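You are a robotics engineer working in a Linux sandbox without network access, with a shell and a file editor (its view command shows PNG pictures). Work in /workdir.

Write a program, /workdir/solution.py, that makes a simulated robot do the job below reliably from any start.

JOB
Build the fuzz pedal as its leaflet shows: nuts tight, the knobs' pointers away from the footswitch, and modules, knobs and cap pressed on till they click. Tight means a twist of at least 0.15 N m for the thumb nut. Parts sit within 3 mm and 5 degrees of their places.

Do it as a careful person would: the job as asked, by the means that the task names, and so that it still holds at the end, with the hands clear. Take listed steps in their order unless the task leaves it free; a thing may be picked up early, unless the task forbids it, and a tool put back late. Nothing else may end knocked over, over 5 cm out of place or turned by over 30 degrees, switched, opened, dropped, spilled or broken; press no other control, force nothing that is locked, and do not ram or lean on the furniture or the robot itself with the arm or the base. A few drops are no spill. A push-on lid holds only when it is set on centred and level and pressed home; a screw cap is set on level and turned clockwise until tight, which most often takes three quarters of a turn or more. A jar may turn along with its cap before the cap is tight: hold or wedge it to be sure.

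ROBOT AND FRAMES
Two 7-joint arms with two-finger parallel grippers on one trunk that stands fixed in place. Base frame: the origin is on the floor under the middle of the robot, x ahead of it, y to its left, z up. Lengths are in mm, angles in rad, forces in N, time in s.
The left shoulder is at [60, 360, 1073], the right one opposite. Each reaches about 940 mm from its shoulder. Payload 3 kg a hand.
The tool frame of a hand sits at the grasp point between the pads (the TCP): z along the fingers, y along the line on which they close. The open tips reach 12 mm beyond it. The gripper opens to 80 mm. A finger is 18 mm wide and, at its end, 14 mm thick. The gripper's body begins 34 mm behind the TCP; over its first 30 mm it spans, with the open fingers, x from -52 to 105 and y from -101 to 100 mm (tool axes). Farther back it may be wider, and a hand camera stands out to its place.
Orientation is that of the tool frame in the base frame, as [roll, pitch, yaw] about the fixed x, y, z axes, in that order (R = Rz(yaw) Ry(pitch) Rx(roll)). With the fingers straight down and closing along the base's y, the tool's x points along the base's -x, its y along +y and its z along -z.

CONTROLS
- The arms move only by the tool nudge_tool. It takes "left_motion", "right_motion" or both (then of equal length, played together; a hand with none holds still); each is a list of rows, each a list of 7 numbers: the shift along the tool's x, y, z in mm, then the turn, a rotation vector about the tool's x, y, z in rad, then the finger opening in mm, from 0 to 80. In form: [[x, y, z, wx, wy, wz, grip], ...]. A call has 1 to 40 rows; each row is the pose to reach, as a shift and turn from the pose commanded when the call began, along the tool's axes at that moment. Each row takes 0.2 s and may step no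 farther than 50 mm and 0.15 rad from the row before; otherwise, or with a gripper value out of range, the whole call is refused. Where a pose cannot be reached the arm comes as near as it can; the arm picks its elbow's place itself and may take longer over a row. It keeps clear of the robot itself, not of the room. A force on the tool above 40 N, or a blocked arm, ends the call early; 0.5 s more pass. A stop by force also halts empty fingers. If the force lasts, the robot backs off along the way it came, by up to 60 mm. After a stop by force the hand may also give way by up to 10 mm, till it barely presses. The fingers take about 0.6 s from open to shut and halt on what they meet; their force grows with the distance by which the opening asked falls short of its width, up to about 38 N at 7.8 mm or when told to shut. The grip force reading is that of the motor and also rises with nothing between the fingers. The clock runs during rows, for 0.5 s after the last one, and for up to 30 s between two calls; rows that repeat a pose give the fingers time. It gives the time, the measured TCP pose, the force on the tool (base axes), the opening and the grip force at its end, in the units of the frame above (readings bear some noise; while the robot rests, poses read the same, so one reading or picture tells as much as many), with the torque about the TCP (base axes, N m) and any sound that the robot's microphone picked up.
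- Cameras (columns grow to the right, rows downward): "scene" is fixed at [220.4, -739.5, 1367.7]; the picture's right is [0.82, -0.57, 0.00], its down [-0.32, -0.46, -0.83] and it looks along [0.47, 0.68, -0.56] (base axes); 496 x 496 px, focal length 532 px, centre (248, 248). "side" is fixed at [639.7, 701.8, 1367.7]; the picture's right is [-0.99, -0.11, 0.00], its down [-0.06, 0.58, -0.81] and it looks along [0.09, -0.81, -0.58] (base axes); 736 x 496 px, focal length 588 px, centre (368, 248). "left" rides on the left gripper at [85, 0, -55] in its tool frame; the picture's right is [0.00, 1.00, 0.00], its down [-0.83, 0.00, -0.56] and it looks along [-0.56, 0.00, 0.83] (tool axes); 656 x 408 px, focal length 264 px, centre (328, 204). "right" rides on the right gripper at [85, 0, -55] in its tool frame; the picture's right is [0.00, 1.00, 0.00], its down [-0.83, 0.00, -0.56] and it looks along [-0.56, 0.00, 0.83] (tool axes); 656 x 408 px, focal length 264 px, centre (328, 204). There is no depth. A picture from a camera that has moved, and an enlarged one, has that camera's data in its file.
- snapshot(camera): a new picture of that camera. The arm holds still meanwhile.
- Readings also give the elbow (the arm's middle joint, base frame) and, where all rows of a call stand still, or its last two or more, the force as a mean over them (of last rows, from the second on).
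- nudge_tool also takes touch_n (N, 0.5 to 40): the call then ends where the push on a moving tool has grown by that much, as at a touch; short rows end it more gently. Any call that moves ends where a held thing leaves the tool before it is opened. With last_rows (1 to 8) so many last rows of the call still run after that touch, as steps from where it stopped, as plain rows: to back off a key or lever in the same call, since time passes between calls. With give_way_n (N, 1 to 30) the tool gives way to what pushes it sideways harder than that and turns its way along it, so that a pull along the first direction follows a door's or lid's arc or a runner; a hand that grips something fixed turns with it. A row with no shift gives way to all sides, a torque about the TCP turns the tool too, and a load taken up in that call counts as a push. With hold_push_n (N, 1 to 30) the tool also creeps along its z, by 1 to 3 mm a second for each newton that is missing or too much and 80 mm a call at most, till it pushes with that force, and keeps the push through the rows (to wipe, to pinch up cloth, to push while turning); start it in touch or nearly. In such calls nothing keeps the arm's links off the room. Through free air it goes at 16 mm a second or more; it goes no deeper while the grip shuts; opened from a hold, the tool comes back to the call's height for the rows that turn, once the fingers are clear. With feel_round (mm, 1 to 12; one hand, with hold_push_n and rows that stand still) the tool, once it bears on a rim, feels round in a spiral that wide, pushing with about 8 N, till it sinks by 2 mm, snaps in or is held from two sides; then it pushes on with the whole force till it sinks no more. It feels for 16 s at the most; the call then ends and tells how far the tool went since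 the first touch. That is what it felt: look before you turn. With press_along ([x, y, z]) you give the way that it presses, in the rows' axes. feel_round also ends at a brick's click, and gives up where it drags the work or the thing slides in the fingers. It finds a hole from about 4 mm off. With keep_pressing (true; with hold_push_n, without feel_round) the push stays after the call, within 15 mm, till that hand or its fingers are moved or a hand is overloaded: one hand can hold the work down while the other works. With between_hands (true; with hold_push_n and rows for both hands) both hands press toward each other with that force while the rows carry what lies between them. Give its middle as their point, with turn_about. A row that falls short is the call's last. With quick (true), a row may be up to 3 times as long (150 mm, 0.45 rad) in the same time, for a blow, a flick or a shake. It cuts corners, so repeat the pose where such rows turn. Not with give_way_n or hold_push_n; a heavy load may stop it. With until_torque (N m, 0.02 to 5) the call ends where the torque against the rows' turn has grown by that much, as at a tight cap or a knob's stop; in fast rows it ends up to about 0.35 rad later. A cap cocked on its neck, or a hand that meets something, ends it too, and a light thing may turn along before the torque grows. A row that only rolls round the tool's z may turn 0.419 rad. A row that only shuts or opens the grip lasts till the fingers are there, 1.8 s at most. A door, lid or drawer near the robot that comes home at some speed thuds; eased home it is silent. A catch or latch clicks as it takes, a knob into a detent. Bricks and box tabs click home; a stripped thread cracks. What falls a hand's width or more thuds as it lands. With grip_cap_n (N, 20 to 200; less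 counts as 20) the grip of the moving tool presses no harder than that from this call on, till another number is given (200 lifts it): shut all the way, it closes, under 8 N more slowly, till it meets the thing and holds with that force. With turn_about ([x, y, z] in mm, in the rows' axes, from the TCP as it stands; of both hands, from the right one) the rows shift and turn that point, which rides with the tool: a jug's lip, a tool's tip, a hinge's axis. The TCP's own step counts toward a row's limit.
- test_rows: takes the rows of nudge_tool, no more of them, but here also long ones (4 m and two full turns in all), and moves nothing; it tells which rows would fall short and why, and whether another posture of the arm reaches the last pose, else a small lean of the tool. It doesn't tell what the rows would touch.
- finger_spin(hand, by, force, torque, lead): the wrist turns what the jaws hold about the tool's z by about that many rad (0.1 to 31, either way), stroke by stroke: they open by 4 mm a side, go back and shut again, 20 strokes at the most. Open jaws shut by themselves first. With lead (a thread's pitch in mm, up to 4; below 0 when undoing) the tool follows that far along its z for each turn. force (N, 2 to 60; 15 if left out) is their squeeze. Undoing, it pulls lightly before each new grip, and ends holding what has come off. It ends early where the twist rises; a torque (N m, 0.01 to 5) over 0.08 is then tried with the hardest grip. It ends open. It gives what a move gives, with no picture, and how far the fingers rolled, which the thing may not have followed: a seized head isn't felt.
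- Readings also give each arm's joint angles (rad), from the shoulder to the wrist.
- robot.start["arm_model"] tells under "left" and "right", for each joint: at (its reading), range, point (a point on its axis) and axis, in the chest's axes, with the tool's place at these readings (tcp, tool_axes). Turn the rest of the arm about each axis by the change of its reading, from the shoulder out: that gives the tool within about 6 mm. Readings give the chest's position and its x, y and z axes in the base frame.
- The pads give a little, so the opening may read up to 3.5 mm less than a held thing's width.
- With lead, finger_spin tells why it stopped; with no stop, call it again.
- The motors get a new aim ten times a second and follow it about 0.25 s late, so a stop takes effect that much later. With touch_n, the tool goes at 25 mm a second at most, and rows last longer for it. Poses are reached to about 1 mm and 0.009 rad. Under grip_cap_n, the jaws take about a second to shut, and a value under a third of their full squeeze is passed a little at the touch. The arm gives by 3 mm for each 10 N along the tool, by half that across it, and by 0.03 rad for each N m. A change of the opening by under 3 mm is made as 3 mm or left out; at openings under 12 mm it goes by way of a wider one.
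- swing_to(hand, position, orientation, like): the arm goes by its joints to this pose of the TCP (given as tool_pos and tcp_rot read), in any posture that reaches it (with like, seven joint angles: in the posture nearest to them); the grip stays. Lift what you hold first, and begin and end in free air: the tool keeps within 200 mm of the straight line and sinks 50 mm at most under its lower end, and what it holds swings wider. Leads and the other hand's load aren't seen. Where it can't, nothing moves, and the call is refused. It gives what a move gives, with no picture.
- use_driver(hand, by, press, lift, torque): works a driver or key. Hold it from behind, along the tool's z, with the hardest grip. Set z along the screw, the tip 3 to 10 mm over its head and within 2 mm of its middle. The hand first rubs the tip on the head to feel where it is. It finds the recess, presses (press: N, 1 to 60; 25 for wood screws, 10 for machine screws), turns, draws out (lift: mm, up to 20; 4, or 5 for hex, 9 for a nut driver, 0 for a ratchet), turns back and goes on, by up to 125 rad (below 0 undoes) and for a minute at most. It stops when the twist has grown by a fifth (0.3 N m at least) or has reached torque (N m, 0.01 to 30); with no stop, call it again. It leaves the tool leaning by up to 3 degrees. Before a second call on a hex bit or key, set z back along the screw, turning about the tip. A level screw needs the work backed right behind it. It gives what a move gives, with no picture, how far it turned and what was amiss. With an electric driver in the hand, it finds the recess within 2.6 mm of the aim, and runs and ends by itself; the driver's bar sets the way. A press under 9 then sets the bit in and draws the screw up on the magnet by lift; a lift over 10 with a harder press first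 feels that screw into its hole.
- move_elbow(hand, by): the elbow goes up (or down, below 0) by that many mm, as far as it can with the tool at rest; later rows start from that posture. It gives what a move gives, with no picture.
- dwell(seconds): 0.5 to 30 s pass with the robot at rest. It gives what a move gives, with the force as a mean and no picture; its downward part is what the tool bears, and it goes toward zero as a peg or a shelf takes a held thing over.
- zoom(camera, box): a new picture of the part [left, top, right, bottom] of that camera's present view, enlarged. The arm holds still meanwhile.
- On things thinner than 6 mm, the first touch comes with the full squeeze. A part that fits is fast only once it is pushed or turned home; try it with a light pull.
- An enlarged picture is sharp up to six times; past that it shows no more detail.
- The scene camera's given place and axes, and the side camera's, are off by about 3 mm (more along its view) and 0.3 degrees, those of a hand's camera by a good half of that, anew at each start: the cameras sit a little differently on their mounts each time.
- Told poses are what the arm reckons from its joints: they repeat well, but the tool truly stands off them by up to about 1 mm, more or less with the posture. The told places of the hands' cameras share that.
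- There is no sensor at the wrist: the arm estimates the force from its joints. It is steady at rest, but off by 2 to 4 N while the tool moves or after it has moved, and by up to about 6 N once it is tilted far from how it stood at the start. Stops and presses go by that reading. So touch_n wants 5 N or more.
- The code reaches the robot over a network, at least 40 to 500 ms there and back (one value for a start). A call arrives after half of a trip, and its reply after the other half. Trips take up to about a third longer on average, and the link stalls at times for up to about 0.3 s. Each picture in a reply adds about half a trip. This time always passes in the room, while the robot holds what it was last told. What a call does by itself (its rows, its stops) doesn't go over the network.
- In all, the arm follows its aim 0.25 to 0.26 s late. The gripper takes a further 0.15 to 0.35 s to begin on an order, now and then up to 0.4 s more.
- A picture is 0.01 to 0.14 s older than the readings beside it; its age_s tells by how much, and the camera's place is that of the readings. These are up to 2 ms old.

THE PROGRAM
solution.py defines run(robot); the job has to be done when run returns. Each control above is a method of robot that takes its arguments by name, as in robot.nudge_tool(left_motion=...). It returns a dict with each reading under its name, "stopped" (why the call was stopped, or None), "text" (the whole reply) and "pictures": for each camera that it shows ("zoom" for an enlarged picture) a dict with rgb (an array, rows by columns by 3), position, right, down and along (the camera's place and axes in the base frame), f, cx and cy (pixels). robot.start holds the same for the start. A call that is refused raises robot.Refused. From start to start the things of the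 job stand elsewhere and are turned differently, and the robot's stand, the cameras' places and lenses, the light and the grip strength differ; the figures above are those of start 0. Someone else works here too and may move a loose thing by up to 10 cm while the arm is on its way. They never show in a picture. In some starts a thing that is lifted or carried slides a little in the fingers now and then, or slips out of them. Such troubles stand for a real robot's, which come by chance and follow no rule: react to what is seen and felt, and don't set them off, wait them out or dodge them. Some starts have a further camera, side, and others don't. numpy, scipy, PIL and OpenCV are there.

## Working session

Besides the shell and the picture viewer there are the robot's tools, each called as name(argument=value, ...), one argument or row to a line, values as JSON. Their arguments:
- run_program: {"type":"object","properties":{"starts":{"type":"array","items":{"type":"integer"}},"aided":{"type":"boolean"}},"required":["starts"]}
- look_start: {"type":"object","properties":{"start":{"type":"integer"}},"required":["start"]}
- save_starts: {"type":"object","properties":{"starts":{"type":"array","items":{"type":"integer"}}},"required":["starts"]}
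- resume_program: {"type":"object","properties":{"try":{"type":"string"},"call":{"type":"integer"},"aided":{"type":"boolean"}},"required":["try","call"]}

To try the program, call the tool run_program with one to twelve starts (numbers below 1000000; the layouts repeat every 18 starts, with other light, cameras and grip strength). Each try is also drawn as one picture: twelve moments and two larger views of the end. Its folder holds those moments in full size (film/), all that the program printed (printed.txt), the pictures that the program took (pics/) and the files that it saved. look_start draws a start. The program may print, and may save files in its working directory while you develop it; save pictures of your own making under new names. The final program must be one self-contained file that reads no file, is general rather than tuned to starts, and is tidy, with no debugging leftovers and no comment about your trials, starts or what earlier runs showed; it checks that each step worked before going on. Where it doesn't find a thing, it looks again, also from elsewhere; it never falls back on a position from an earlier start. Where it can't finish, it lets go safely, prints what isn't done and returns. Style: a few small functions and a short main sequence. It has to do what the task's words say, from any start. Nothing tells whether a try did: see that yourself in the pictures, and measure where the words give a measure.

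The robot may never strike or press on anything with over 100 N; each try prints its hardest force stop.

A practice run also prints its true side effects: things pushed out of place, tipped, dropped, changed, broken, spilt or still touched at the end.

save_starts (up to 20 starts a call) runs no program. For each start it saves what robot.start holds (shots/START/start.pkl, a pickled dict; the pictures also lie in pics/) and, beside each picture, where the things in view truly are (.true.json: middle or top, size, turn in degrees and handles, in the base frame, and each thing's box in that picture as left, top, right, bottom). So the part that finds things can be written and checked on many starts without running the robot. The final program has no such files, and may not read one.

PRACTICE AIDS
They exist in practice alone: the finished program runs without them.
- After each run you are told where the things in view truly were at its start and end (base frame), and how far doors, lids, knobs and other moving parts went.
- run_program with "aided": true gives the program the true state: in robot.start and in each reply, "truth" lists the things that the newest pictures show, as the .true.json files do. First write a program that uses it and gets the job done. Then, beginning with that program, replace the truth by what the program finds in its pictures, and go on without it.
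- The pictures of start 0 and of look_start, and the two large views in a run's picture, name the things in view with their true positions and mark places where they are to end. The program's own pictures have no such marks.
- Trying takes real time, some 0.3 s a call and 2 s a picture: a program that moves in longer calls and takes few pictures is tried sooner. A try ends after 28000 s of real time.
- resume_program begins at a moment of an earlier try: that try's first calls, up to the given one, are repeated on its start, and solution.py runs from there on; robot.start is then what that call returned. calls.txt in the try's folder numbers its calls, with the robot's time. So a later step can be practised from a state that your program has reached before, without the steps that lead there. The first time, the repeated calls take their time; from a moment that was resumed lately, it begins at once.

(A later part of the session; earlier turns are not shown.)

```bash
cd /workdir; cat src/c_view.py src/d_arm.py
```

```text
# ---------------------------------------------------------------- pictures

class View:
    """A picture with its camera's pose and whatever stands in front of it."""

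    def __init__(self, rgb, f, centre, pose, grey, screens=()):
        self.rgb, self.f, self.centre, self.pose, self.grey = rgb, f, np.array(centre), pose, grey
        self.eye, self.size, self.screens = pose[:3, 3], np.array(rgb.shape[1::-1]), list(screens)
        red, green, blue = cv2.split(np.log(rgb.astype(np.float32) + 20))
        tones = cv2.merge([(red + green + blue) * 0.2, red - green, (red + green) / 2 - blue])
        self.tones = cv2.GaussianBlur(tones, (0, 0), 0.8)

    def project(self, points):
        local = (points - self.eye) @ self.pose[:3, :3]
        return self.centre + self.f * local[..., :2] / np.maximum(local[..., 2:], 1.0)

    def scale(self, point):
        """Pixels per millimetre at a point."""
        return self.f / max((point - self.eye) @ self.pose[:3, 2], 1.0)

    def ground(self, pixels, height):
        """Where the rays through pixels meet the level plane at a height."""
        slope = (np.asarray(pixels, float) - self.centre) / self.f
        rays = slope @ self.pose[:3, :2].T + self.pose[:3, 2]
        return self.eye + rays * (height - self.eye[2]) / np.minimum(rays[..., 2:], -1e-3)

    def window(self, point, half, grain):
        """The square that reaches half around a point, at one pixel for each grain millimetres."""
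        factor, side = 1 / (grain * self.scale(point)), 2 * int(half / grain) + 1
        shift = side // 2 - factor * self.project(point)
        smooth = cv2.GaussianBlur(self.rgb, (0, 0), max(0.4 / factor, 0.3))
        rgb = cv2.warpAffine(smooth, np.c_[factor * np.eye(2), shift], (side, side), borderMode=cv2.BORDER_REPLICATE)
        return View(rgb, self.f * factor, self.centre * factor + shift, self.pose, self.grey, self.screens)

    def shows(self, points, margin=3):
        pixels = self.project(points)
        seen = ((pixels > margin) & (pixels < self.size - 1 - margin)).all(axis=1)
        for shape, pose in self.screens:
            seen[seen] = ~shape.hides(pose, points[seen], self.eye)
        return seen

    def colours(self, grain):
        """Masks of the kit's colours, judged against the grey of the mat."""
        smooth = cv2.GaussianBlur(self.rgb.astype(np.float32), (0, 0), 1.0)
        red, green, blue = cv2.split(np.log((smooth + 8) / (self.grey + 8)))
        redness, yellowness, light = red - green, green - blue, (red + green + blue) / 3
        coarse = cv2.resize(light, None, fx=grain / 6, fy=grain / 6, interpolation=cv2.INTER_AREA)
        light = light - cv2.resize(ndimage.median_filter(coarse, 9), light.shape[::-1])
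        neutral = (np.abs(redness) < 0.23) & (np.abs(yellowness + 0.08) < 0.25)
        return {"orange": (redness > 0.48) & (redness < 0.92) & (yellowness < 0.8), "red": redness > 0.8,
                "yellow": (yellowness > 0.7) & (redness > 0) & (redness < 0.55),
                "green": (redness < -0.14) & (yellowness > 0.15), "blue": (yellowness < -0.14) & (redness < 0.2),
                "pale": neutral & (light > 0.2), "dark": neutral & (light < -0.1),
                "grey": np.hypot(redness, yellowness) < 0.12}

    def contours(self, shape, pose, gap=0.0):
        """Visible edge points of a shape, their pixels, the normals there and their sharpness."""
        points, along, sharp = shape.contours(pose, self.eye, gap)
        seen = self.shows(points)
        pixels = self.project(points[seen])
        tangent = unit(self.project(points[seen] + 0.1 * along[seen]) - pixels)
        return points[seen], pixels, tangent[:, ::-1] * (1, -1), sharp[seen]

    def edge_offsets(self, pixels, normals, reach):
        """For each pixel, how far along its normal the likeliest edge lies, and its contrast."""
        steps = np.arange(-np.ceil(reach) - 2, np.ceil(reach) + 2.1, 0.5)
        profile = 0
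        for aside in (-1.5, 0.0, 1.5):
            middle = pixels + aside * normals[:, ::-1] * (1, -1)
            grid = (middle[:, None] + steps[:, None] * normals[:, None]).astype(np.float32)
            profile += cv2.remap(self.tones, grid, None, cv2.INTER_LINEAR, borderMode=cv2.BORDER_REPLICATE) / 3
        slope = np.linalg.norm(profile[:, 4:] - profile[:, :-4], axis=2)
        before, at, after, steps = slope[:, :-2], slope[:, 1:-1], slope[:, 2:], steps[3:-3]
        merit = np.sqrt(at) * (at >= before) * (at > after) * np.exp(-(steps / reach) ** 2)
        rows, best = np.arange(len(pixels)), merit.argmax(axis=1)
        before, at, after = before[rows, best], at[rows, best], after[rows, best]
        fraction = np.clip((after - before) / (4 * at - 2 * before - 2 * after + 1e-9), -1, 1)
        return steps[best] + 0.5 * fraction, at * (merit[rows, best] > 0)


def fit(shape, pose, views, spread, reach=2.5, axes=np.eye(3)):
    """Moves a shape till its edges lie on those in the views; gives its pose and how well it matches.

    spread tells how far the given pose may be off, in mm along and in rad about the axes."""
    centre, stiffness = apply(pose, shape.middle), 1 / np.square(spread)
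    change, fitted = np.zeros(6), pose
    for reach in np.geomspace(reach, 0.4, 8):
        normal, pull, matches = np.diag(stiffness), -stiffness * change, []
        for view in views:
            scale = view.scale(centre)
            points, pixels, normals, sharp = view.contours(shape, fitted, 2 / scale)
            if len(points) < 8:
                continue
            offsets, contrast = view.edge_offsets(pixels, normals, max(1.5, reach * scale))
            grain, strength = max(0.15, 0.35 / scale), np.clip(contrast / 0.1, 0, 1) ** 2
            weight = strength * sharp / (1 + (offsets / max(0.6, 0.4 * reach * scale)) ** 2) ** 2
            weight *= 60 / max(len(points), 120) / grain ** 2
            lean = ((pixels - view.centre) * normals).sum(axis=1) / view.f
            across = np.c_[normals, -lean] @ view.pose[:3, :3].T
            rates = np.hstack([across @ axes, np.cross(points - centre, across) @ axes])
            normal = normal + rates.T @ (rates * weight[:, None])
            pull = pull + rates.T @ (weight * offsets / scale)
            near = np.abs(offsets) < (2 + shape.radius / 70) * grain * scale
            matches.append(strength * near @ sharp / max(sharp.sum(), 20))
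        change = change + np.linalg.solve(normal, pull)
        fitted = frame(centre + axes @ change[:3], axes @ change[3:]) @ shifted(pose, -centre)
    return fitted, min(matches, default=0)


def best_fit(shape, guesses, *details):
    return max((fit(shape, guess, *details) for guess in guesses), key=lambda result: result[1])


def sweep(shape, pose, view, spans, axes=np.eye(3)):
    """Slides a shape along the first two axes and turns it about the third to where it lies most on edges.

    It tries a grid of poses for each of the spans in turn."""
    for span in spans:
        centre, steps, options = apply(pose, shape.middle), np.linspace(-span, span, 21), [(0, pose)]
        points, _, normals, sharp = view.contours(shape, pose, 5 / view.scale(centre))
        blur = span * view.scale(centre) / 25
        smooth = cv2.GaussianBlur(view.tones, (0, 0), blur) * np.hypot(blur, 2)
        slopes = [cv2.Sobel(smooth, -1, *way, ksize=3) / 4 for way in ((1, 0), (0, 1))]
        shifts = np.array(list(product(steps, steps))) @ axes[:, :2].T
        for step in steps if len(points) else ():
            turn = frame(centre, step / shape.radius * axes[:, 2]) @ frame(-centre)
            pixels = view.project(apply(turn, points) + shifts[:, None]).astype(np.float32)
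            across = sum(cv2.remap(slope, pixels, None, cv2.INTER_LINEAR) * normal[:, None]
                         for slope, normal in zip(slopes, normals.T))
            contrast = (across ** 2).sum(axis=2)
            ratings = contrast / (contrast + 0.01) @ sharp
            options.append((ratings.max(), shifted(turn @ pose, shifts[ratings.argmax()])))
        _, pose = max(options, key=lambda option: option[0])
    return pose


class Search:
    """Slides poses of a shape over a view, by span at most, and rates them by edges and colours."""

    def __init__(self, shape, view, middle, span):
        self.shape, self.grain = shape, max(0.7, shape.radius / 45)
        self.view = view.window(middle, 1.15 * shape.radius + span + 4 * self.grain, self.grain)
        self.slide = int(span / self.grain)
        slopes = [cv2.Sobel(self.view.tones, cv2.CV_32F, *way, ksize=3) / 4 for way in ((1, 0), (0, 1))]
        maps = self.view.colours(self.grain)
        for way, angle in enumerate(np.arange(8) * np.pi / 8):
            slope = np.linalg.norm(slopes[0] * np.cos(angle) + slopes[1] * np.sin(angle), axis=2)
            maps[way] = slope / (slope + 0.1)
        self.maps = {name: np.pad(values.astype(np.float32), self.slide) for name, values in maps.items()}

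    def mean(self, names, pixels):
        side, spots = 2 * self.slide + 1, np.clip(pixels.round().astype(int), 0, self.view.size - 1)
        windows = (self.maps[name][v:v + side, u:u + side] for name, (u, v) in zip(names, spots))
        return sum(windows, np.zeros((side, side), np.float32)) / max(len(names), 8)

    def rate(self, pose):
        """The best rating of a pose, and the pose slid to where it earns that."""
        view, centre = self.view, apply(pose, self.shape.middle)
        _, pixels, normals, _ = view.contours(self.shape, pose, 2.5 * self.grain)
        ways = np.round(np.arctan2(normals[:, 1], normals[:, 0]) * 8 / np.pi).astype(int) % 8
        colours, patches = zip(*self.shape.patches)
        edges, colours = self.mean(ways, pixels), self.mean(colours, view.project(apply(pose, patches)))
        best = np.unravel_index((edges + 0.25 * colours).argmax(), edges.shape)
        place = view.ground(view.project(centre) + best[::-1] - self.slide, centre[2])
        return edges[best] + 0.6 * colours[best], shifted(pose, place - centre)

    def best(self, poses):
        return max(map(self.rate, poses), key=lambda entry: entry[0])

    def leaders(self, poses, count):
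        """The few best rated poses that differ in their turn, and the best one that has its ends swapped."""
        rated, kept = sorted(map(self.rate, poses), key=lambda entry: -entry[0]), []
        for rating, pose in takewhile(lambda entry: entry[0] > rated[0][0] - count / 30 and len(kept) < count, rated):
            if all(angle_between(pose, other) > 1.8 / count for _, other in kept):
                kept.append((rating, pose))
        swapped = [entry for entry in rated if lean_of(inverse(entry[1]) @ rated[0][1]) > 2.8]
        return kept + swapped[:1]

    def prop(self, pose, relief):
        """The best rating and pose near the given one in which the shape rests on a relief."""
        for _ in range(3):
            rating, pose = self.best(relief.support(self.shape, turned(pose, yaw * UP)) for yaw in (-0.06, 0, 0.06))
        return rating, pose

    def climb(self, rating, pose):
        """Tilts, turns and raises a pose for as long as its rating grows."""
        for step in np.array([3, 3, 1.5, 1.5, 1.5, 1.5, 1]) * self.grain:
            centre = apply(pose, self.shape.middle)
            turns = [frame(centre, axis * step / self.shape.radius * 1.5) @ shifted(pose, -centre)
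                     for axis in np.vstack([np.eye(3), -np.eye(3)])]
            raised = [shifted(pose, way * step * unit(self.view.eye - centre)) for way in (-2, 2)]
            rating, pose = self.best([pose] + turns + (raised if self.shape.radius > 20 else []))
        return rating, pose


# ---------------------------------------------------------------- the hands

TIP, PLAY = 12.0, 6.0
PITCH, TIGHT, BEARING = 0.8, 0.3, 5.0
PUSHES = (24, 30, 36, 40)
EASY_POSTURE = [0, 0.2, 0, 2.1, 0, 0.9]
DOWN = frame(turn=(0, np.pi, 0))
MOUNT = frame((85, 0, -55), (0, -np.radians(34.25), 0)) @ level((0, 0, 0), np.pi / 2)
# Edges of the two fingers that the hand's camera sees, in the tool frame with the jaws shut.
FINGER_CORNERS = np.array([
    [(9, -13.9, 9.17), (9, -8.86, 9.55), (9, -8.95, -6.07), (9, -14.05, -6.07),
     (9, -15.43, -6.2), (10, -21.48, -16.81), (9, -7.27, -6.46), (-9, -7.27, -6.5)],
    [(9, 14.22, 9.33), (9, 9.09, 9.59), (9, 9.23, -6.18), (9, 14.31, -6.19),
     (9, 15.65, -6.01), (10, 21.51, -16.39), (9, 7.39, -6.57), (-9, 7.37, -6.57)]])
FINGER_EDGES = [(0, 1), (1, 2), (3, 0), (4, 5), (6, 7)]


def finger_solids():
    rings = [[(-x, 0, z), (x, 0, z), (x, y, z), (-x, y, z)]
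             for x, y, z in ((11, 26, -34), (10, 21.5, -17), (9.2, 14.5, -5), (9.2, 14.2, TIP))]
    return [Solid(low, high, None) for low, high in zip(rings, rings[1:])]


FINGER = Shape(finger_solids())
PALM = Shape([box((-32, 32), (-101, 101), (-64, -34), None), box((-52, -32), (-25, 25), (-70, -46), None),
              box((60, 105), (-15, 15), (-80, -36), None), rod(0, 0, 48, (-160, -64), None, sides=8)])


def finger_poses(gap):
    return [spin @ frame((0, gap / 2, 0)) for spin in spins(2)]


def finger_points(gap):
    return np.vstack([apply(pose, FINGER.filling) for pose in finger_poses(gap)])


class FingerEdges:
    """The fingers' sharp edges at an opening, in the form that fit takes."""
    middle, radius = np.zeros(3), 0

    def __init__(self, gap):
        corners = FINGER_CORNERS + np.array([[(0, -gap / 2, 0)], [(0, gap / 2, 0)]])
        start, end = (corners[:, ends].reshape(-1, 3) for ends in np.transpose(FINGER_EDGES))
        shares = np.linspace(0.2, 0.8, 12)
        self.points = np.vstack([start + share * (end - start) for share in shares])
        self.along = np.vstack([unit(end - start)] * len(shares))

    def contours(self, pose, eye, gap):
        return apply(pose, self.points), self.along @ pose[:3, :3].T, np.ones(len(self.points), bool)


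def hand_pose(place, yaw=0.0, tilt=(0, 0, 0)):
    """Fingers down, turned by yaw and then tilted by a rotation vector."""
    return frame(place, tilt) @ level((0, 0, 0), yaw) @ DOWN


def tilt_of(hand):
    axis = np.cross(-UP, hand[:3, 2])
    return unit(axis) * np.arctan2(np.linalg.norm(axis), -hand[2, 2])


def backed_off(hand, height):
    """The hand raised in the plane between its jaws, so that neither finger comes down on what it is to grip."""
    return shifted(hand, height * unit(UP - hand[2, 1] * hand[:3, 1]))


def wrapped(angle):
    return (angle + np.pi) % (2 * np.pi) - np.pi


class Arm:
    """One arm with its gripper and camera. Its poses are reckoned from the camera's told place."""

    def __init__(self, robot, name):
        self.robot, self.name, self.side = robot, name, 1 if name == "left" else -1
        model = robot.start["arm_model"][name]
        self.shoulder = np.array(model["point"][0]) + robot.start["chest position"]
        self.roll_sense = np.sign(np.dot(model["axis"][-1], model["tool_axes"][2]))
        self.roll_range = sorted(self.roll_sense * np.array(model["range"][-1]))
        self.mount, self.grey, self.opening = MOUNT, np.full(3, 60.0), 80.0
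        self.offset, self.twist, self.slack = np.zeros(3), np.zeros(3), frame()
        self.held, self.hold, self.clicked = None, None, False
        self.focus = robot.start["pictures"][name]["f"]
        self.read(robot.start)

    def read(self, reply):
        turn = Rotation.from_euler("xyz", reply[self.name + "_tcp_rot"]).as_rotvec()
        self.told = frame(reply[self.name + "_tool_pos"], turn)
        self.gap, joints = reply[self.name + "_finger_gap"], reply[self.name + "_joint angles"]
        self.roll, self.elbow_drift = self.roll_sense * joints[-1], abs(joints[2])
        self.stopped, self.torque = reply.get("stopped"), reply[self.name + "_ft_torque"][2]
        self.clicked |= bool(re.search("heard.*(snap|click)", reply.get("text", "")))
        self.reckon()

    def reckon(self):
        self.pose = shifted(turned(self.told, self.twist), self.offset)
        if self.held:
            self.held.pose = self.pose @ self.hold

    def picture(self, box=None):
        """The whole view of the hand's camera, or a box of it enlarged."""
        if box is None:
            picture = self.robot.snapshot(camera=self.name)["pictures"][self.name]
        else:
            picture = self.robot.zoom(camera=self.name, box=[int(edge) for edge in box])["pictures"]["zoom"]
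        axes = np.transpose([picture[name] for name in ("right", "down", "along")])
        pose = frame(picture["position"], Rotation.from_matrix(axes).as_rotvec()) @ inverse(MOUNT)
        self.offset, self.twist = pose[:3, 3] - self.told[:3, 3], turn_of(pose @ inverse(self.told))
        self.reckon()
        fingers = [(FINGER, self.pose @ pose) for pose in finger_poses(self.gap)]
        return View(picture["rgb"], picture["f"], (picture["cx"] - 0.5, picture["cy"] - 0.5),
                    self.pose @ self.mount, self.grey, fingers)

    def close_up(self, points, margin):
        """An enlarged picture that holds the points with a margin."""
        local = apply(inverse(self.pose @ self.mount), points)
        pixels = self.focus * local[:, :2] / np.maximum(local[:, 2:], 30)
        low, high, whole = pixels.min(axis=0), pixels.max(axis=0), np.array([328, 204])
        half = whole * np.clip((((high - low) / 2 + margin * self.focus / local[:, 2].mean()) / whole).max(), 0.17, 1)
        middle = np.clip((low + high) / 2 + whole, half, 2 * whole - half)
        return self.picture([*(middle - half), *(middle + half)])

    def calibrate(self):
        """Finds how the camera really sits, from where it sees the open fingers."""
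        view = self.picture((128, 159, 528, 408))
        view.screens = []
        guesses = [self.pose @ frame(offset) for offset in product((0, -2, 2, -4, 4), repeat=3)]
        seen, _ = best_fit(FingerEdges(self.gap), guesses, [view], [2] * 3 + [0.001] * 3, 2.5)
        self.mount = inverse(seen) @ view.pose

    def see_held(self):
        """Measures how the held part sits in the fingers."""
        view = self.close_up(apply(self.held.pose, self.held.shape.corners), 6)
        pose = refind(self.held, view, [1, 0.08, 0.3, 0.01, 0.02, 0.02], self.pose[:3, [0, 2, 1]])
        self.hold = inverse(self.pose) @ pose
        self.reckon()

    def heading(self, place):
        return np.arctan2(*(place - self.shoulder)[1::-1])

    def wrist_turn(self, hand):
        """How far the last joint stands from the middle of its range."""
        yaw = yaw_of(frame(turn=-tilt_of(hand)) @ hand @ DOWN)
        return wrapped(yaw - self.heading(hand[:3, 3]) + 0.85 * self.side)

    def effort(self, hand):
        """How awkward a pose of the hand is; infinite where it is out of reach."""
        place, fingers, tilt = hand[:3, 3], hand[:3, 2], np.linalg.norm(tilt_of(hand))
        back = self.shoulder - place
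        stretch = np.linalg.norm(back + 207 * fingers - 88 * unit(back - fingers * (back @ fingers)))
        aside, turn = abs(wrapped(np.arctan2(fingers[1], fingers[0]) - self.heading(place))), abs(self.wrist_turn(hand))
        if stretch > 711 or turn > 2.5 or (tilt > 0.65 and aside < 1.0):
            return np.inf
        return tilt + max(0, stretch - 685) / 100 + 0.1 * max(0, turn - 1.5)

    def path(self, start, goal, step=45.0):
        """Evenly spaced poses from start to goal that keep the last joint within its range."""
        ends = [np.r_[hand[:3, 3], self.wrist_turn(hand) + self.heading(hand[:3, 3]) - 0.85 * self.side, tilt_of(hand)]
                for hand in (start, goal)]
        change = ends[1] - ends[0]
        count = int(max(np.linalg.norm(change[:3]) / step, (abs(change[3]) + np.linalg.norm(change[4:])) / 0.135)) + 1
        return [hand_pose(way[:3], way[3], way[4:]) for way in np.linspace(*ends, count + 1)[1:]]

    def nudge(self, rows, **options):
        self.read(self.robot.nudge_tool(**{self.name + "_motion": np.array(rows, float).tolist()}, **options))

    def work(self, rows, opening=0, **options):
        """Runs through rows of a depth along the fingers and a turn about them."""
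        self.nudge([(0, 0, depth, 0, 0, turn, opening) for depth, turn in rows], **options)
        self.slack = frame()

    def play(self, poses, **options):
        """Runs through poses. Rows count from the commanded pose, which is off the hand's by some slack."""
        steps = [inverse(self.pose @ self.slack) @ pose for pose in poses]
        self.nudge([(*step[:3, 3], *turn_of(step), self.opening) for step in steps], **options)
        miss = inverse(self.pose) @ poses[-1]
        followed = not self.stopped and np.linalg.norm(miss[:3, 3]) < 2 and np.linalg.norm(turn_of(miss)) < 0.015
        self.slack = frame(0.7 * miss[:3, 3], 0.7 * turn_of(miss)) if followed else frame()

    def move(self, goal, step=45.0, **options):
        """Moves in a line; gives False where the arm was stopped on the way."""
        for _ in range(12):
            poses = self.path(self.pose, goal, step)
            most = 20 if step > 10 else 38
            self.play(poses + [goal] * 2 if len(poses) <= most else poses[:most], **options)
            if self.stopped or len(poses) <= most:
                break
        return not self.stopped

    def go(self, goal, step=45.0, **options):
        """Moves through free air."""
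        arrived = self.move(goal, step, **options) and np.linalg.norm(self.pose[:3, 3] - goal[:3, 3]) < 12
        required(arrived, f"the {self.name} hand did not get where it was to go")

    def rise(self, height):
        if self.pose[2, 3] < height - 1:
            self.go(shifted(self.pose, (height - self.pose[2, 3]) * UP), 15 if self.held else 30)

    def withdraw(self, goal):
        """Goes to a pose high over the table, and into an easy posture there if the elbow has drifted aside."""
        self.rise(goal[2, 3] - 100)
        self.move(goal)
        if self.elbow_drift > 0.7 or np.linalg.norm((self.pose - goal)[:3, 3]) > 12:
            angles = Rotation.from_matrix(goal[:3, :3]).as_euler("xyz").tolist()
            self.read(self.robot.swing_to(hand=self.name, position=goal[:3, 3].tolist(), orientation=angles,
                                          like=EASY_POSTURE + [self.roll_sense * self.roll]))
            self.slack = frame()

    def park(self):
        self.withdraw(hand_pose((540, 430 * self.side, 1000), -1.2 * self.side))

    def grip(self, opening):
        self.opening = float(opening)
        self.play([self.pose] * 2)

    def release(self, by=8.0, rise=25):
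        self.held = None
        self.grip(min(80, self.gap + by))
        self.move(shifted(self.pose, rise * UP), 8)

    def feel(self, width):
        """Feels round with the held part, which bears on a rim, till it sinks in."""
        self.work([(0, 0)] * 2, hold_push_n=8, feel_round=width)

    def press(self, forces):
        """Pushes straight down with one force after the other till the held part clicks; gives whether it has."""
        way = [shifted(self.pose, -depth * UP) for depth in range(1, 41)]
        for force in forces:
            if not self.clicked:
                self.play(way, touch_n=force)
        return self.clicked

    def screw(self):
        """Turns the held nut clockwise as far as the wrist allows; gives whether it resisted.

        The hand bears down while it turns, so that the light case does not turn along."""
        turns = np.linspace(0, np.clip(self.roll_range[1] - 1.0 - self.roll, 0, 4.7), 13)
        depths = PITCH * turns / (2 * np.pi)
        rows = [(0, 0), *zip(depths + BEARING, turns), *[(depths[-1], turns[-1])] * 2]
        self.work(rows, until_torque=TIGHT)
        return "torque" in (self.stopped or "")

    def wind_up(self, idle):
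        """Turns the held nut on in small steps; gives whether the twist, less the idle reading, got tight."""
        aim, felt = self.pose[2, 3] - BEARING, []
        self.work([(BEARING, 0)])
        while len(felt) < 3 or len(felt) < 14 and 0.05 < np.mean(felt[-3:]) < TIGHT:
            self.work([(0, 0.035), (0, 0.07)])
            felt.append(self.torque - idle)
        self.work([(aim - self.pose[2, 3], 0)])
        return np.mean(felt[-3:]) >= TIGHT

    def turn_back(self, height):
        """Lets go of the nut and turns back by a whole number of its corners, with the hand at a height."""
        corners = np.clip((self.roll - self.roll_range[0] - 0.25) // (np.pi / 6), 0, 9)
        depth = self.pose[2, 3] - height
        self.work([(0, 0), *((depth, -turn) for turn in np.linspace(0, corners * np.pi / 6, 13))], 33)
```

```bash
cd /workdir; cat src/e_find.py src/f_plan.py
```

```text
# ---------------------------------------------------------------- finding things

TABLE = 745.0
PEDAL_SPREAD = [2, 2, 0.12, 0.0007, 0.0007, 0.02]


def mat_grey(view):
    """The colour of the mat, which is the least red of the large things in the middle of the table."""
    points = np.array([(x, y, TABLE) for x in range(590, 920, 10) for y in range(-250, 250, 10)])
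    columns, rows = view.project(points[view.shows(points)]).astype(int).T
    colours = cv2.blur(view.rgb, (5, 5))[rows, columns].astype(float)
    warmth = colours[:, 0] / (colours[:, 2] + 1)
    return colours[np.abs(warmth - np.percentile(warmth, 35)) < 0.15].mean(axis=0)


def find_mat(views):
    cells = np.stack(np.meshgrid(np.arange(500, 1000, 2), np.arange(-640, 640, 2), TABLE), axis=-1)[:, :, 0]
    votes = sum(cv2.remap(view.colours(0.6)["grey"] - np.float32(0.25), view.project(cells).astype(np.float32),
                          None, cv2.INTER_NEAREST) for view in views)
    sums = cv2.blur(votes, (173, 368), borderType=cv2.BORDER_CONSTANT)
    guess = level(cells[np.unravel_index(sums.argmax(), sums.shape)])
    pose, _ = fit(SHAPES["mat"], guess, views, [20, 20, 10, 0.002, 0.002, 0.03], reach=8)
    return Part("mat", level(pose[:3, 3], yaw_of(pose)))


def colour_spots(kind, view, known, height, count, atop):
    """The places in a view where a part's colour is densest.

    The known parts are left out or, to find what lies atop them, only their solids that could pass for it."""
    shape, grain = SHAPES[kind], (view.eye[2] - height) / view.f
    mask, size = view.colours(grain)[MAIN_COLOUR[kind]].astype(np.float32), int(shape.radius / grain)
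    for part in known:
        for solid in part.shape.bodies:
            if not atop or solid.colour in (None, MAIN_COLOUR[kind]):
                outline = cv2.convexHull(view.project(apply(part.pose, solid.corners)).astype(np.int32))
                cv2.fillConvexPoly(mask, outline, 0)
                cv2.polylines(mask, [outline], True, 0, int((2 if atop else 6) / grain))
    density, spots = cv2.blur(cv2.blur(mask, (size, size)), (size, size)), []
    while len(spots) < count and density.max() > 0.12:
        pixel = np.array(np.unravel_index(density.argmax(), density.shape))[::-1]
        cv2.circle(density, pixel, int(1.3 * size), 0, -1)
        place = view.ground(pixel, height + shape.middle[2])
        if 555 < place[0] < 980 and abs(place[1]) < 570 and view.shows(place[None])[0]:
            spots.append(place)
    return spots


def bore_merit(kind, pose, view):
    """Positive where a bore that faces the camera is seen, negative where it is missing."""
    if kind not in BORES or len(view.contours(BORES[kind], pose)[0]) < 8:
        return 0
    _, match = fit(BORES[kind], pose, [view], [0.3] * 3 + [0.01] * 3, 0.8)
    return min(match - 0.4, 0.2) * min(1.5, 3 * abs(unit(view.eye - pose[:3, 3]) @ pose[:3, 2]))


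def oddness(kind, pose):
    """How unlikely it is that a part lies so: all but the modules mostly stand upright."""
    return 0 if kind in SOCKETS else 0.3 * np.sin(lean_of(pose)) + 0.1 * (lean_of(pose) > 2)


def locate(kind, view, middle, span, relief, expected=None):
    """Looks for a part that rests on the relief within span of a point; gives a rating, the match and its pose.

    A small part is sought more thoroughly where it is expected in a certain pose."""
    def add(guesses, uneven):
        for rating, pose in guesses:
            pose, match = fit(shape, pose, [view], spread_on(uneven), max(2.0, shape.radius / 20))
            rating += bore_merit(kind, pose, view) if thorough else -oddness(kind, pose)
            hidden = max(0, 0.7 - view.shows(apply(pose, shape.filling)).mean())
            options.append((rating + match - uneven * 3 / shape.radius - 2 * hidden, match, pose))

    def best():
        return max(options, key=lambda option: option[0])

    shape, options = SHAPES[kind], []
    small = shape.radius < 30
    thorough = small and expected is not None
    ground = np.median(relief.under(middle + shape.filling - shape.middle))
    place = view.ground(view.project(middle), ground + shape.middle[2]) - shape.middle[2] * UP
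    search = Search(shape, view, place + shape.middle[2] * UP, span)
    flats = search.leaders((resting(shape, rest, place) for rest in RESTS[kind]), 16 if small else 3)
    add(flats, False)
    if expected is not None:
        add([search.rate(expected)], is_uneven(shape, expected, relief))
    for rating, pose in flats[:3]:
        if best()[1] < 0.78 and is_uneven(shape, pose, relief):
            propped = search.prop(pose, relief)
            add([propped, search.climb(*propped), search.climb(rating, pose)], True)
    if thorough and best()[1] < (0.85 if is_uneven(shape, best()[2], relief) else 0.6):
        add(search.leaders((resting(shape, turn, place) for turn in spun(LEANS, *RESTS[kind])), 8), True)
    return best()


def track(part, view):
    """The pose of a large part that may have been moved by a hand's width or, less likely, swung round."""
    search, options = Search(part.shape, view, part.middle, 125), []
    for yaws in np.split(np.linspace(-np.pi / 4, 7 * np.pi / 4, 160), 4):
        rating, pose = search.best(turned(part.pose, yaw * UP) for yaw in yaws)
        pose, match = fit(part.shape, sweep(part.shape, pose, view, [12, 4]), [view], PEDAL_SPREAD)
        options.append((rating + match - 0.04 * angle_between(pose, part.pose), pose))
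    return max(options, key=lambda option: option[0])[1]


def refind(part, view, spread, axes=np.eye(3)):
    """The exact pose of a part that may have slid along the first two axes or turned about the third."""
    pose, match = fit(part.shape, part.pose, [view], spread, 1.5, axes)
    for spans, enough in (([4], 0.9), ([min(24, 0.6 * part.shape.radius), 4], 0.52)):
        if match < enough:
            other, rival = fit(part.shape, sweep(part.shape, part.pose, view, spans, axes), [view], spread, 1.0, axes)
            pose, match = (other, rival) if rival > match + 0.08 else (pose, match)
    required(match > 0.4, f"the {part.kind} is not seen where it should be")
    return pose


def is_uneven(shape, pose, relief):
    return np.ptp(relief.under(apply(pose, shape.filling), 9)) > 1


def spread_on(uneven):
    return [4, 4, 4, 0.1, 0.1, 0.2] if uneven else [4, 4, 1, 0.007, 0.007, 0.2]


def find_parts(kind, count, views, mat, known, misses=()):
    """The likeliest parts of a kind in the views, other than the known ones, each with its rating.

    Places where a closer look has missed such a part count for less."""
    shape, relief, options, found = SHAPES[kind], Relief(mat, known), [], []
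    for atop, view in product({False, any(part.mounted for part in known)}, views):
        for spot in colour_spots(kind, view, known, mat.pose[2, 3], count + (1 if shape.radius > 20 else 4), atop):
            if spot[1] * np.sign(view.eye[1]) > -120 and (not atop or relief.under(spot, 12) > mat.pose[2, 3] + 1):
                rating, _, pose = locate(kind, view, spot, max(10, 0.45 * shape.radius), relief)
                missed = sum(miss.kind == kind and np.linalg.norm((miss.pose - pose)[:3, 3]) < 20 for miss in misses)
                options.append((rating - 0.3 * missed - 0.2 * atop, pose))
    for rating, pose in sorted(options, key=lambda option: -option[0]):
        part = Part(kind, pose)
        if all(np.linalg.norm(part.middle - other.middle) > 1.3 * shape.radius for _, other in found):
            found.append((rating, part))
    return found


# ---------------------------------------------------------------- planning

Grasp = namedtuple("Grasp", "pose width cost tilt")
Plan = namedtuple("Plan", "cost arm grasp goal final", defaults=[False])


def cheapest(plans):
    return min(plans, key=lambda plan: plan.cost, default=None)


def grips(point, angles, width, bites, most=-1, cost=0.0):
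    """Ways to close on a point of a part, at angles to its x axis or (None) along its z axis.

    The fingertips pass the point by one of the bites; most is the tilt for which the pedal leaves room."""
    hands = [frame(point, (np.pi / 2, 0, 0)) if angle is None else hand_pose(point, np.radians(angle - 90))
             for angle in angles]
    return [(hand @ half, width, bites, most, cost + 0.1 * (most < 0)) for hand in hands for half in spins(2)]


ALL_ROUND = range(0, 180, 15)
MODULE_GRIPS = [grip for angle, width, most in ((90, 16, 0), (0, 12.1, -1), (None, 19, -1))
                for grip in grips((0, 0, 9.5), [angle], width, (1.5, 0, -1.5, -3), most)]
GRIPS = {"case": grips((-58.4, 0, 33), [0], 3.2, (6,), 0.3) + grips((-58.4, -32, 33), [0], 3.2, (6,), 0.3, 0.4),
         "battery": grips((-1, 0, 13), [90], 26.4, (2,), 0) + grips((0, 0, 13), [0], 48, (5,))
         + grips((-16, 0, 13), [90], 26.4, (3, 0), cost=0.5) + grips((13, 0, 13), [90], 26.4, (3, 0), cost=0.5),
         "board": grips((*SWITCH, 15), [90], 18, (2,), 0.15) + grips((*SWITCH, 32), ALL_ROUND[::2], 12, (5,))
         + [grip for shaft in SHAFTS for grip in grips((*shaft, 29), ALL_ROUND[::2], 7.7, (7,))],
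         "red": MODULE_GRIPS, "yellow": MODULE_GRIPS,
         "lid": grips((2, 0, 14), [0], 10, (7, 4), 0.15) + grips((2, 0, 14), [90], 40, (7, 4), 0.3, 0.1),
         "nut": grips((0, 0, 8.5), ALL_ROUND[::2], 24.2, (2.5, 1), 0)
         + grips((0, 0, 6), ALL_ROUND[::2], 24.2, (2, 1), cost=0.2),
         "knob": grips((0, 0, 8.25), ALL_ROUND, 18.8, (4, 0.5, -2), 0) + grips((0, 0, 8.25), [None], 16.5, (3, 0)),
         "cap": grips((0, 0, 6.6), ALL_ROUND, 24.1, (3, -0.5), 0)}
TILTS = (0, 0.15, -0.15, 0.3, -0.3, 0.42, -0.42, 0.55, -0.55)
STEEPEST = 0.85
# The lean from which a part rights itself when let go.
SAFE_LEAN = dict.fromkeys(["battery", "red", "yellow", "nut", "cap"], 0.31) | {"knob": 0.45}


def grasps(part, direct):
    """Poses of the hand on a part, in the part's frame."""
    for square, width, bites, most, cost in GRIPS[part.kind]:
        sides = [side for side in (square @ quarter for quarter in QUARTERS) if (part.pose @ side)[2, 2] < -0.4]
        for side, tilt, (rank, bite) in product(sides, TILTS, enumerate(bites)):
            if abs(tilt) <= most or not direct:
                pose = side @ frame(turn=(0, tilt, 0)) @ frame((0, 0, bite - TIP))
                if not PALM.nears(apply(inverse(pose), part.shape.corners), 3):
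                    yield Grasp(pose, width, cost + 0.15 * rank + 0.5 * abs(tilt), tilt)


def has_room(hand, gap, relief, margin=2):
    return (relief.clearance(apply(hand, finger_points(gap)), margin) > 0.45 * margin
            and relief.clearance(apply(hand, PALM.filling), 3 * margin) > 3)


def opening_for(part, grasp):
    return grasp.width + (PLAY / 2 if part.wedged else PLAY)


def picks(bench, part, relief, direct=False):
    """The ways to take a part up from where it lies."""
    pose = relief.settle(part)
    for grasp, arm in product(grasps(part, direct), bench.arms):
        hand = pose @ grasp.pose
        effort = arm.effort(hand)
        if effort < 1.2 and has_room(hand, opening_for(part, grasp), relief, 0 if part.wedged else 2):
            change = 0.1 * min(angle_between(arm.pose, hand), 1) if arm is bench.active else 0.15
            tight = not has_room(hand, grasp.width + (PLAY if part.wedged else 16), relief)
            yield Plan(effort + grasp.cost + change + 0.3 * tight, arm, grasp, None)


def plan_direct(bench, part, seat):
    """The best way to bring a part to a pose with a single grasp, if there is one."""
    found, relief = [], bench.relief(part)
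    for plan, twin in product(picks(bench, part, relief, True), part.twins):
        hand = seat @ twin @ plan.grasp.pose
        effort = plan.arm.effort(hand)
        if effort < 0.8 and relief.clearance(apply(hand, PALM.filling), 6) > 2:
            swing = abs(plan.arm.wrist_turn(hand) - plan.arm.wrist_turn(part.pose @ plan.grasp.pose))
            found.append(plan._replace(cost=plan.cost + effort + 0.03 * swing, goal=seat @ twin, final=True))
    return cheapest(found)


def toppled(grasp):
    """The turn of a part that is tipped onto its next side, with the hand's camera going over the top."""
    return inverse(grasp.pose @ frame(turn=(0, np.pi / 2 - grasp.tilt, 0)))


def stand_ups(bench, part, relief):
    """The picks after which a part can be stood upright, or laid on its side if it is upside down.

    Each has the part's new turn as its goal."""
    for plan in picks(bench, part, relief):
        for goal in [toppled(plan.grasp)] if part.inverted else part.ends:
            hand = goal @ plan.grasp.pose
            lean = np.linalg.norm(tilt_of(hand)) - STEEPEST
            if lean < SAFE_LEAN.get(part.kind, 0) and (lean < -0.2 or hand[2, 0] > 0):
                yield plan._replace(cost=plan.cost + 3 * max(0, lean), goal=goal)


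def is_ready(bench, part, relief):
    """Whether a part can be taken just as it has to be held over each of its places in the pedal."""
    plans = [plan for plan in picks(bench, part, relief, True) if plan.cost < 0.6]
    return all(any(plan.arm.effort(seat.pose @ twin @ plan.grasp.pose) < 0.7 for plan in plans for twin in part.twins)
               for seat in bench.reserved if seat.kind == part.kind)


def can_stand_up(bench, part, relief):
    return any(stand_ups(bench, part, relief))


def free_spots(bench, part, arm, relief):
    """Places on the bare mat with room for a part and the fingers round it, the handiest first."""
    grid = np.stack(np.meshgrid(np.arange(-150, 151, 15), np.arange(-345, 346, 15), 0), axis=-1).reshape(-1, 3)
    spots = apply(bench.mat.pose, grid)
    spots = spots[relief.under(spots, int(min(part.shape.radius + 16, 40))) < spots[:, 2] + 1]
    stretch = np.linalg.norm((spots - arm.shoulder)[:, :2], axis=1)
    return spots[np.argsort(np.linalg.norm(spots - part.middle, axis=1) + 3 * (stretch - 700).clip(0))]


def let_down(shape, pose, grasp):
    """A part as near to a resting pose as the hand can put it."""
    tilt, ground = tilt_of(pose @ grasp), apply(pose, shape.corners)[:, 2].min()
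    leaning = turned(pose, unit(tilt) * min(0, STEEPEST - np.linalg.norm(tilt)))
    return resting(shape, leaning, np.r_[apply(pose, shape.middle)[:2], ground])


def landings(bench, part, plan, relief, count):
    """The plan with its goal on each of the handiest free spots, in every turn that the hand can reach."""
    arm, grasp = plan.arm, plan.grasp.pose
    turn = arm.wrist_turn(part.pose @ grasp)
    for spot in free_spots(bench, part, arm, relief)[:count]:
        goals = [resting(part.shape, spin @ plan.goal, spot) for spin in spins(12)]
        for goal in sorted(goals, key=lambda goal: abs(arm.wrist_turn(goal @ grasp) - turn)):
            hand = let_down(part.shape, goal, grasp) @ grasp
            if (arm.effort(hand) < 1.2 and np.abs(relief.under(apply(goal, part.shape.filling), 6) - spot[2]).max() < 1
                    and has_room(hand, plan.grasp.width + PLAY, relief)):
                yield plan._replace(goal=goal)


def find_room(bench, part, plans, suits):
    """One of the plans with a free spot for its goal, where the part then lies so that it suits."""
    relief = bench.relief(part, also=bench.reserved)
    for (count, stride), plan in product(((25, 1), (200, 11)), sorted(plans, key=lambda plan: plan.cost)[:6]):
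        for landing in islice(landings(bench, part, plan, relief, count), 0, 30 * stride, stride):
            if suits(bench, part.at(landing.goal), relief):
                return landing
    return None


def plan_aside(bench, part):
    """The best way to put a part on a free spot: ready to be mounted or, failing that, ready to be stood up."""
    relief = bench.relief(part)
    shifts = (plan._replace(goal=squared(part.pose)) for plan in picks(bench, part, relief))
    return (find_room(bench, part, stand_ups(bench, part, relief), can_stand_up if part.inverted else is_ready)
            or find_room(bench, part, shifts, can_stand_up))


def finished_pedal(pose):
    parts = [Part(kind, pose @ level(place)) for kind, seat in SEATS.items() for place in seat.places]
    return [Part("case", pose), *parts]


def route_to(case, goal):
    """Copies of the case along its way to a goal."""
    turn = turn_of(inverse(case.pose) @ goal)
    return [Part("case", shifted(case.pose @ frame(turn=share * turn), share * (goal - case.pose)[:3, 3]))
            for share in np.linspace(0.1, 1, 7)]


def in_the_way(bench, route):
    swept = Relief(bench.mat, route)
    return [part for part in bench.loose()
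            if swept.under(apply(part.pose, part.shape.filling), 8).max() > bench.mat.pose[2, 3] + 20]


def plan_route(bench, goals):
    """The way of the case to that one of the goals for which there is the least to clear."""
    routes = [route_to(bench.first("case"), goal) for goal in goals]
    return min(routes, key=lambda route: sum(part.shape.radius + 20 for part in in_the_way(bench, route)))


def to_clear(bench, route):
    """The parts in the way of the case, and those that the pedal would hem in at its end."""
    pedal, parts = finished_pedal(route[-1].pose), in_the_way(bench, route)
    for part in bench.loose():
        if part not in parts and np.linalg.norm(part.middle - pedal[0].middle) < 200:
            relief = Relief(bench.mat, pedal + [other for other in bench.loose() if other is not part])
            if not any(plan.cost < 1.1 for plan in stand_ups(bench, part, relief)):
                parts.append(part)
    return parts
```

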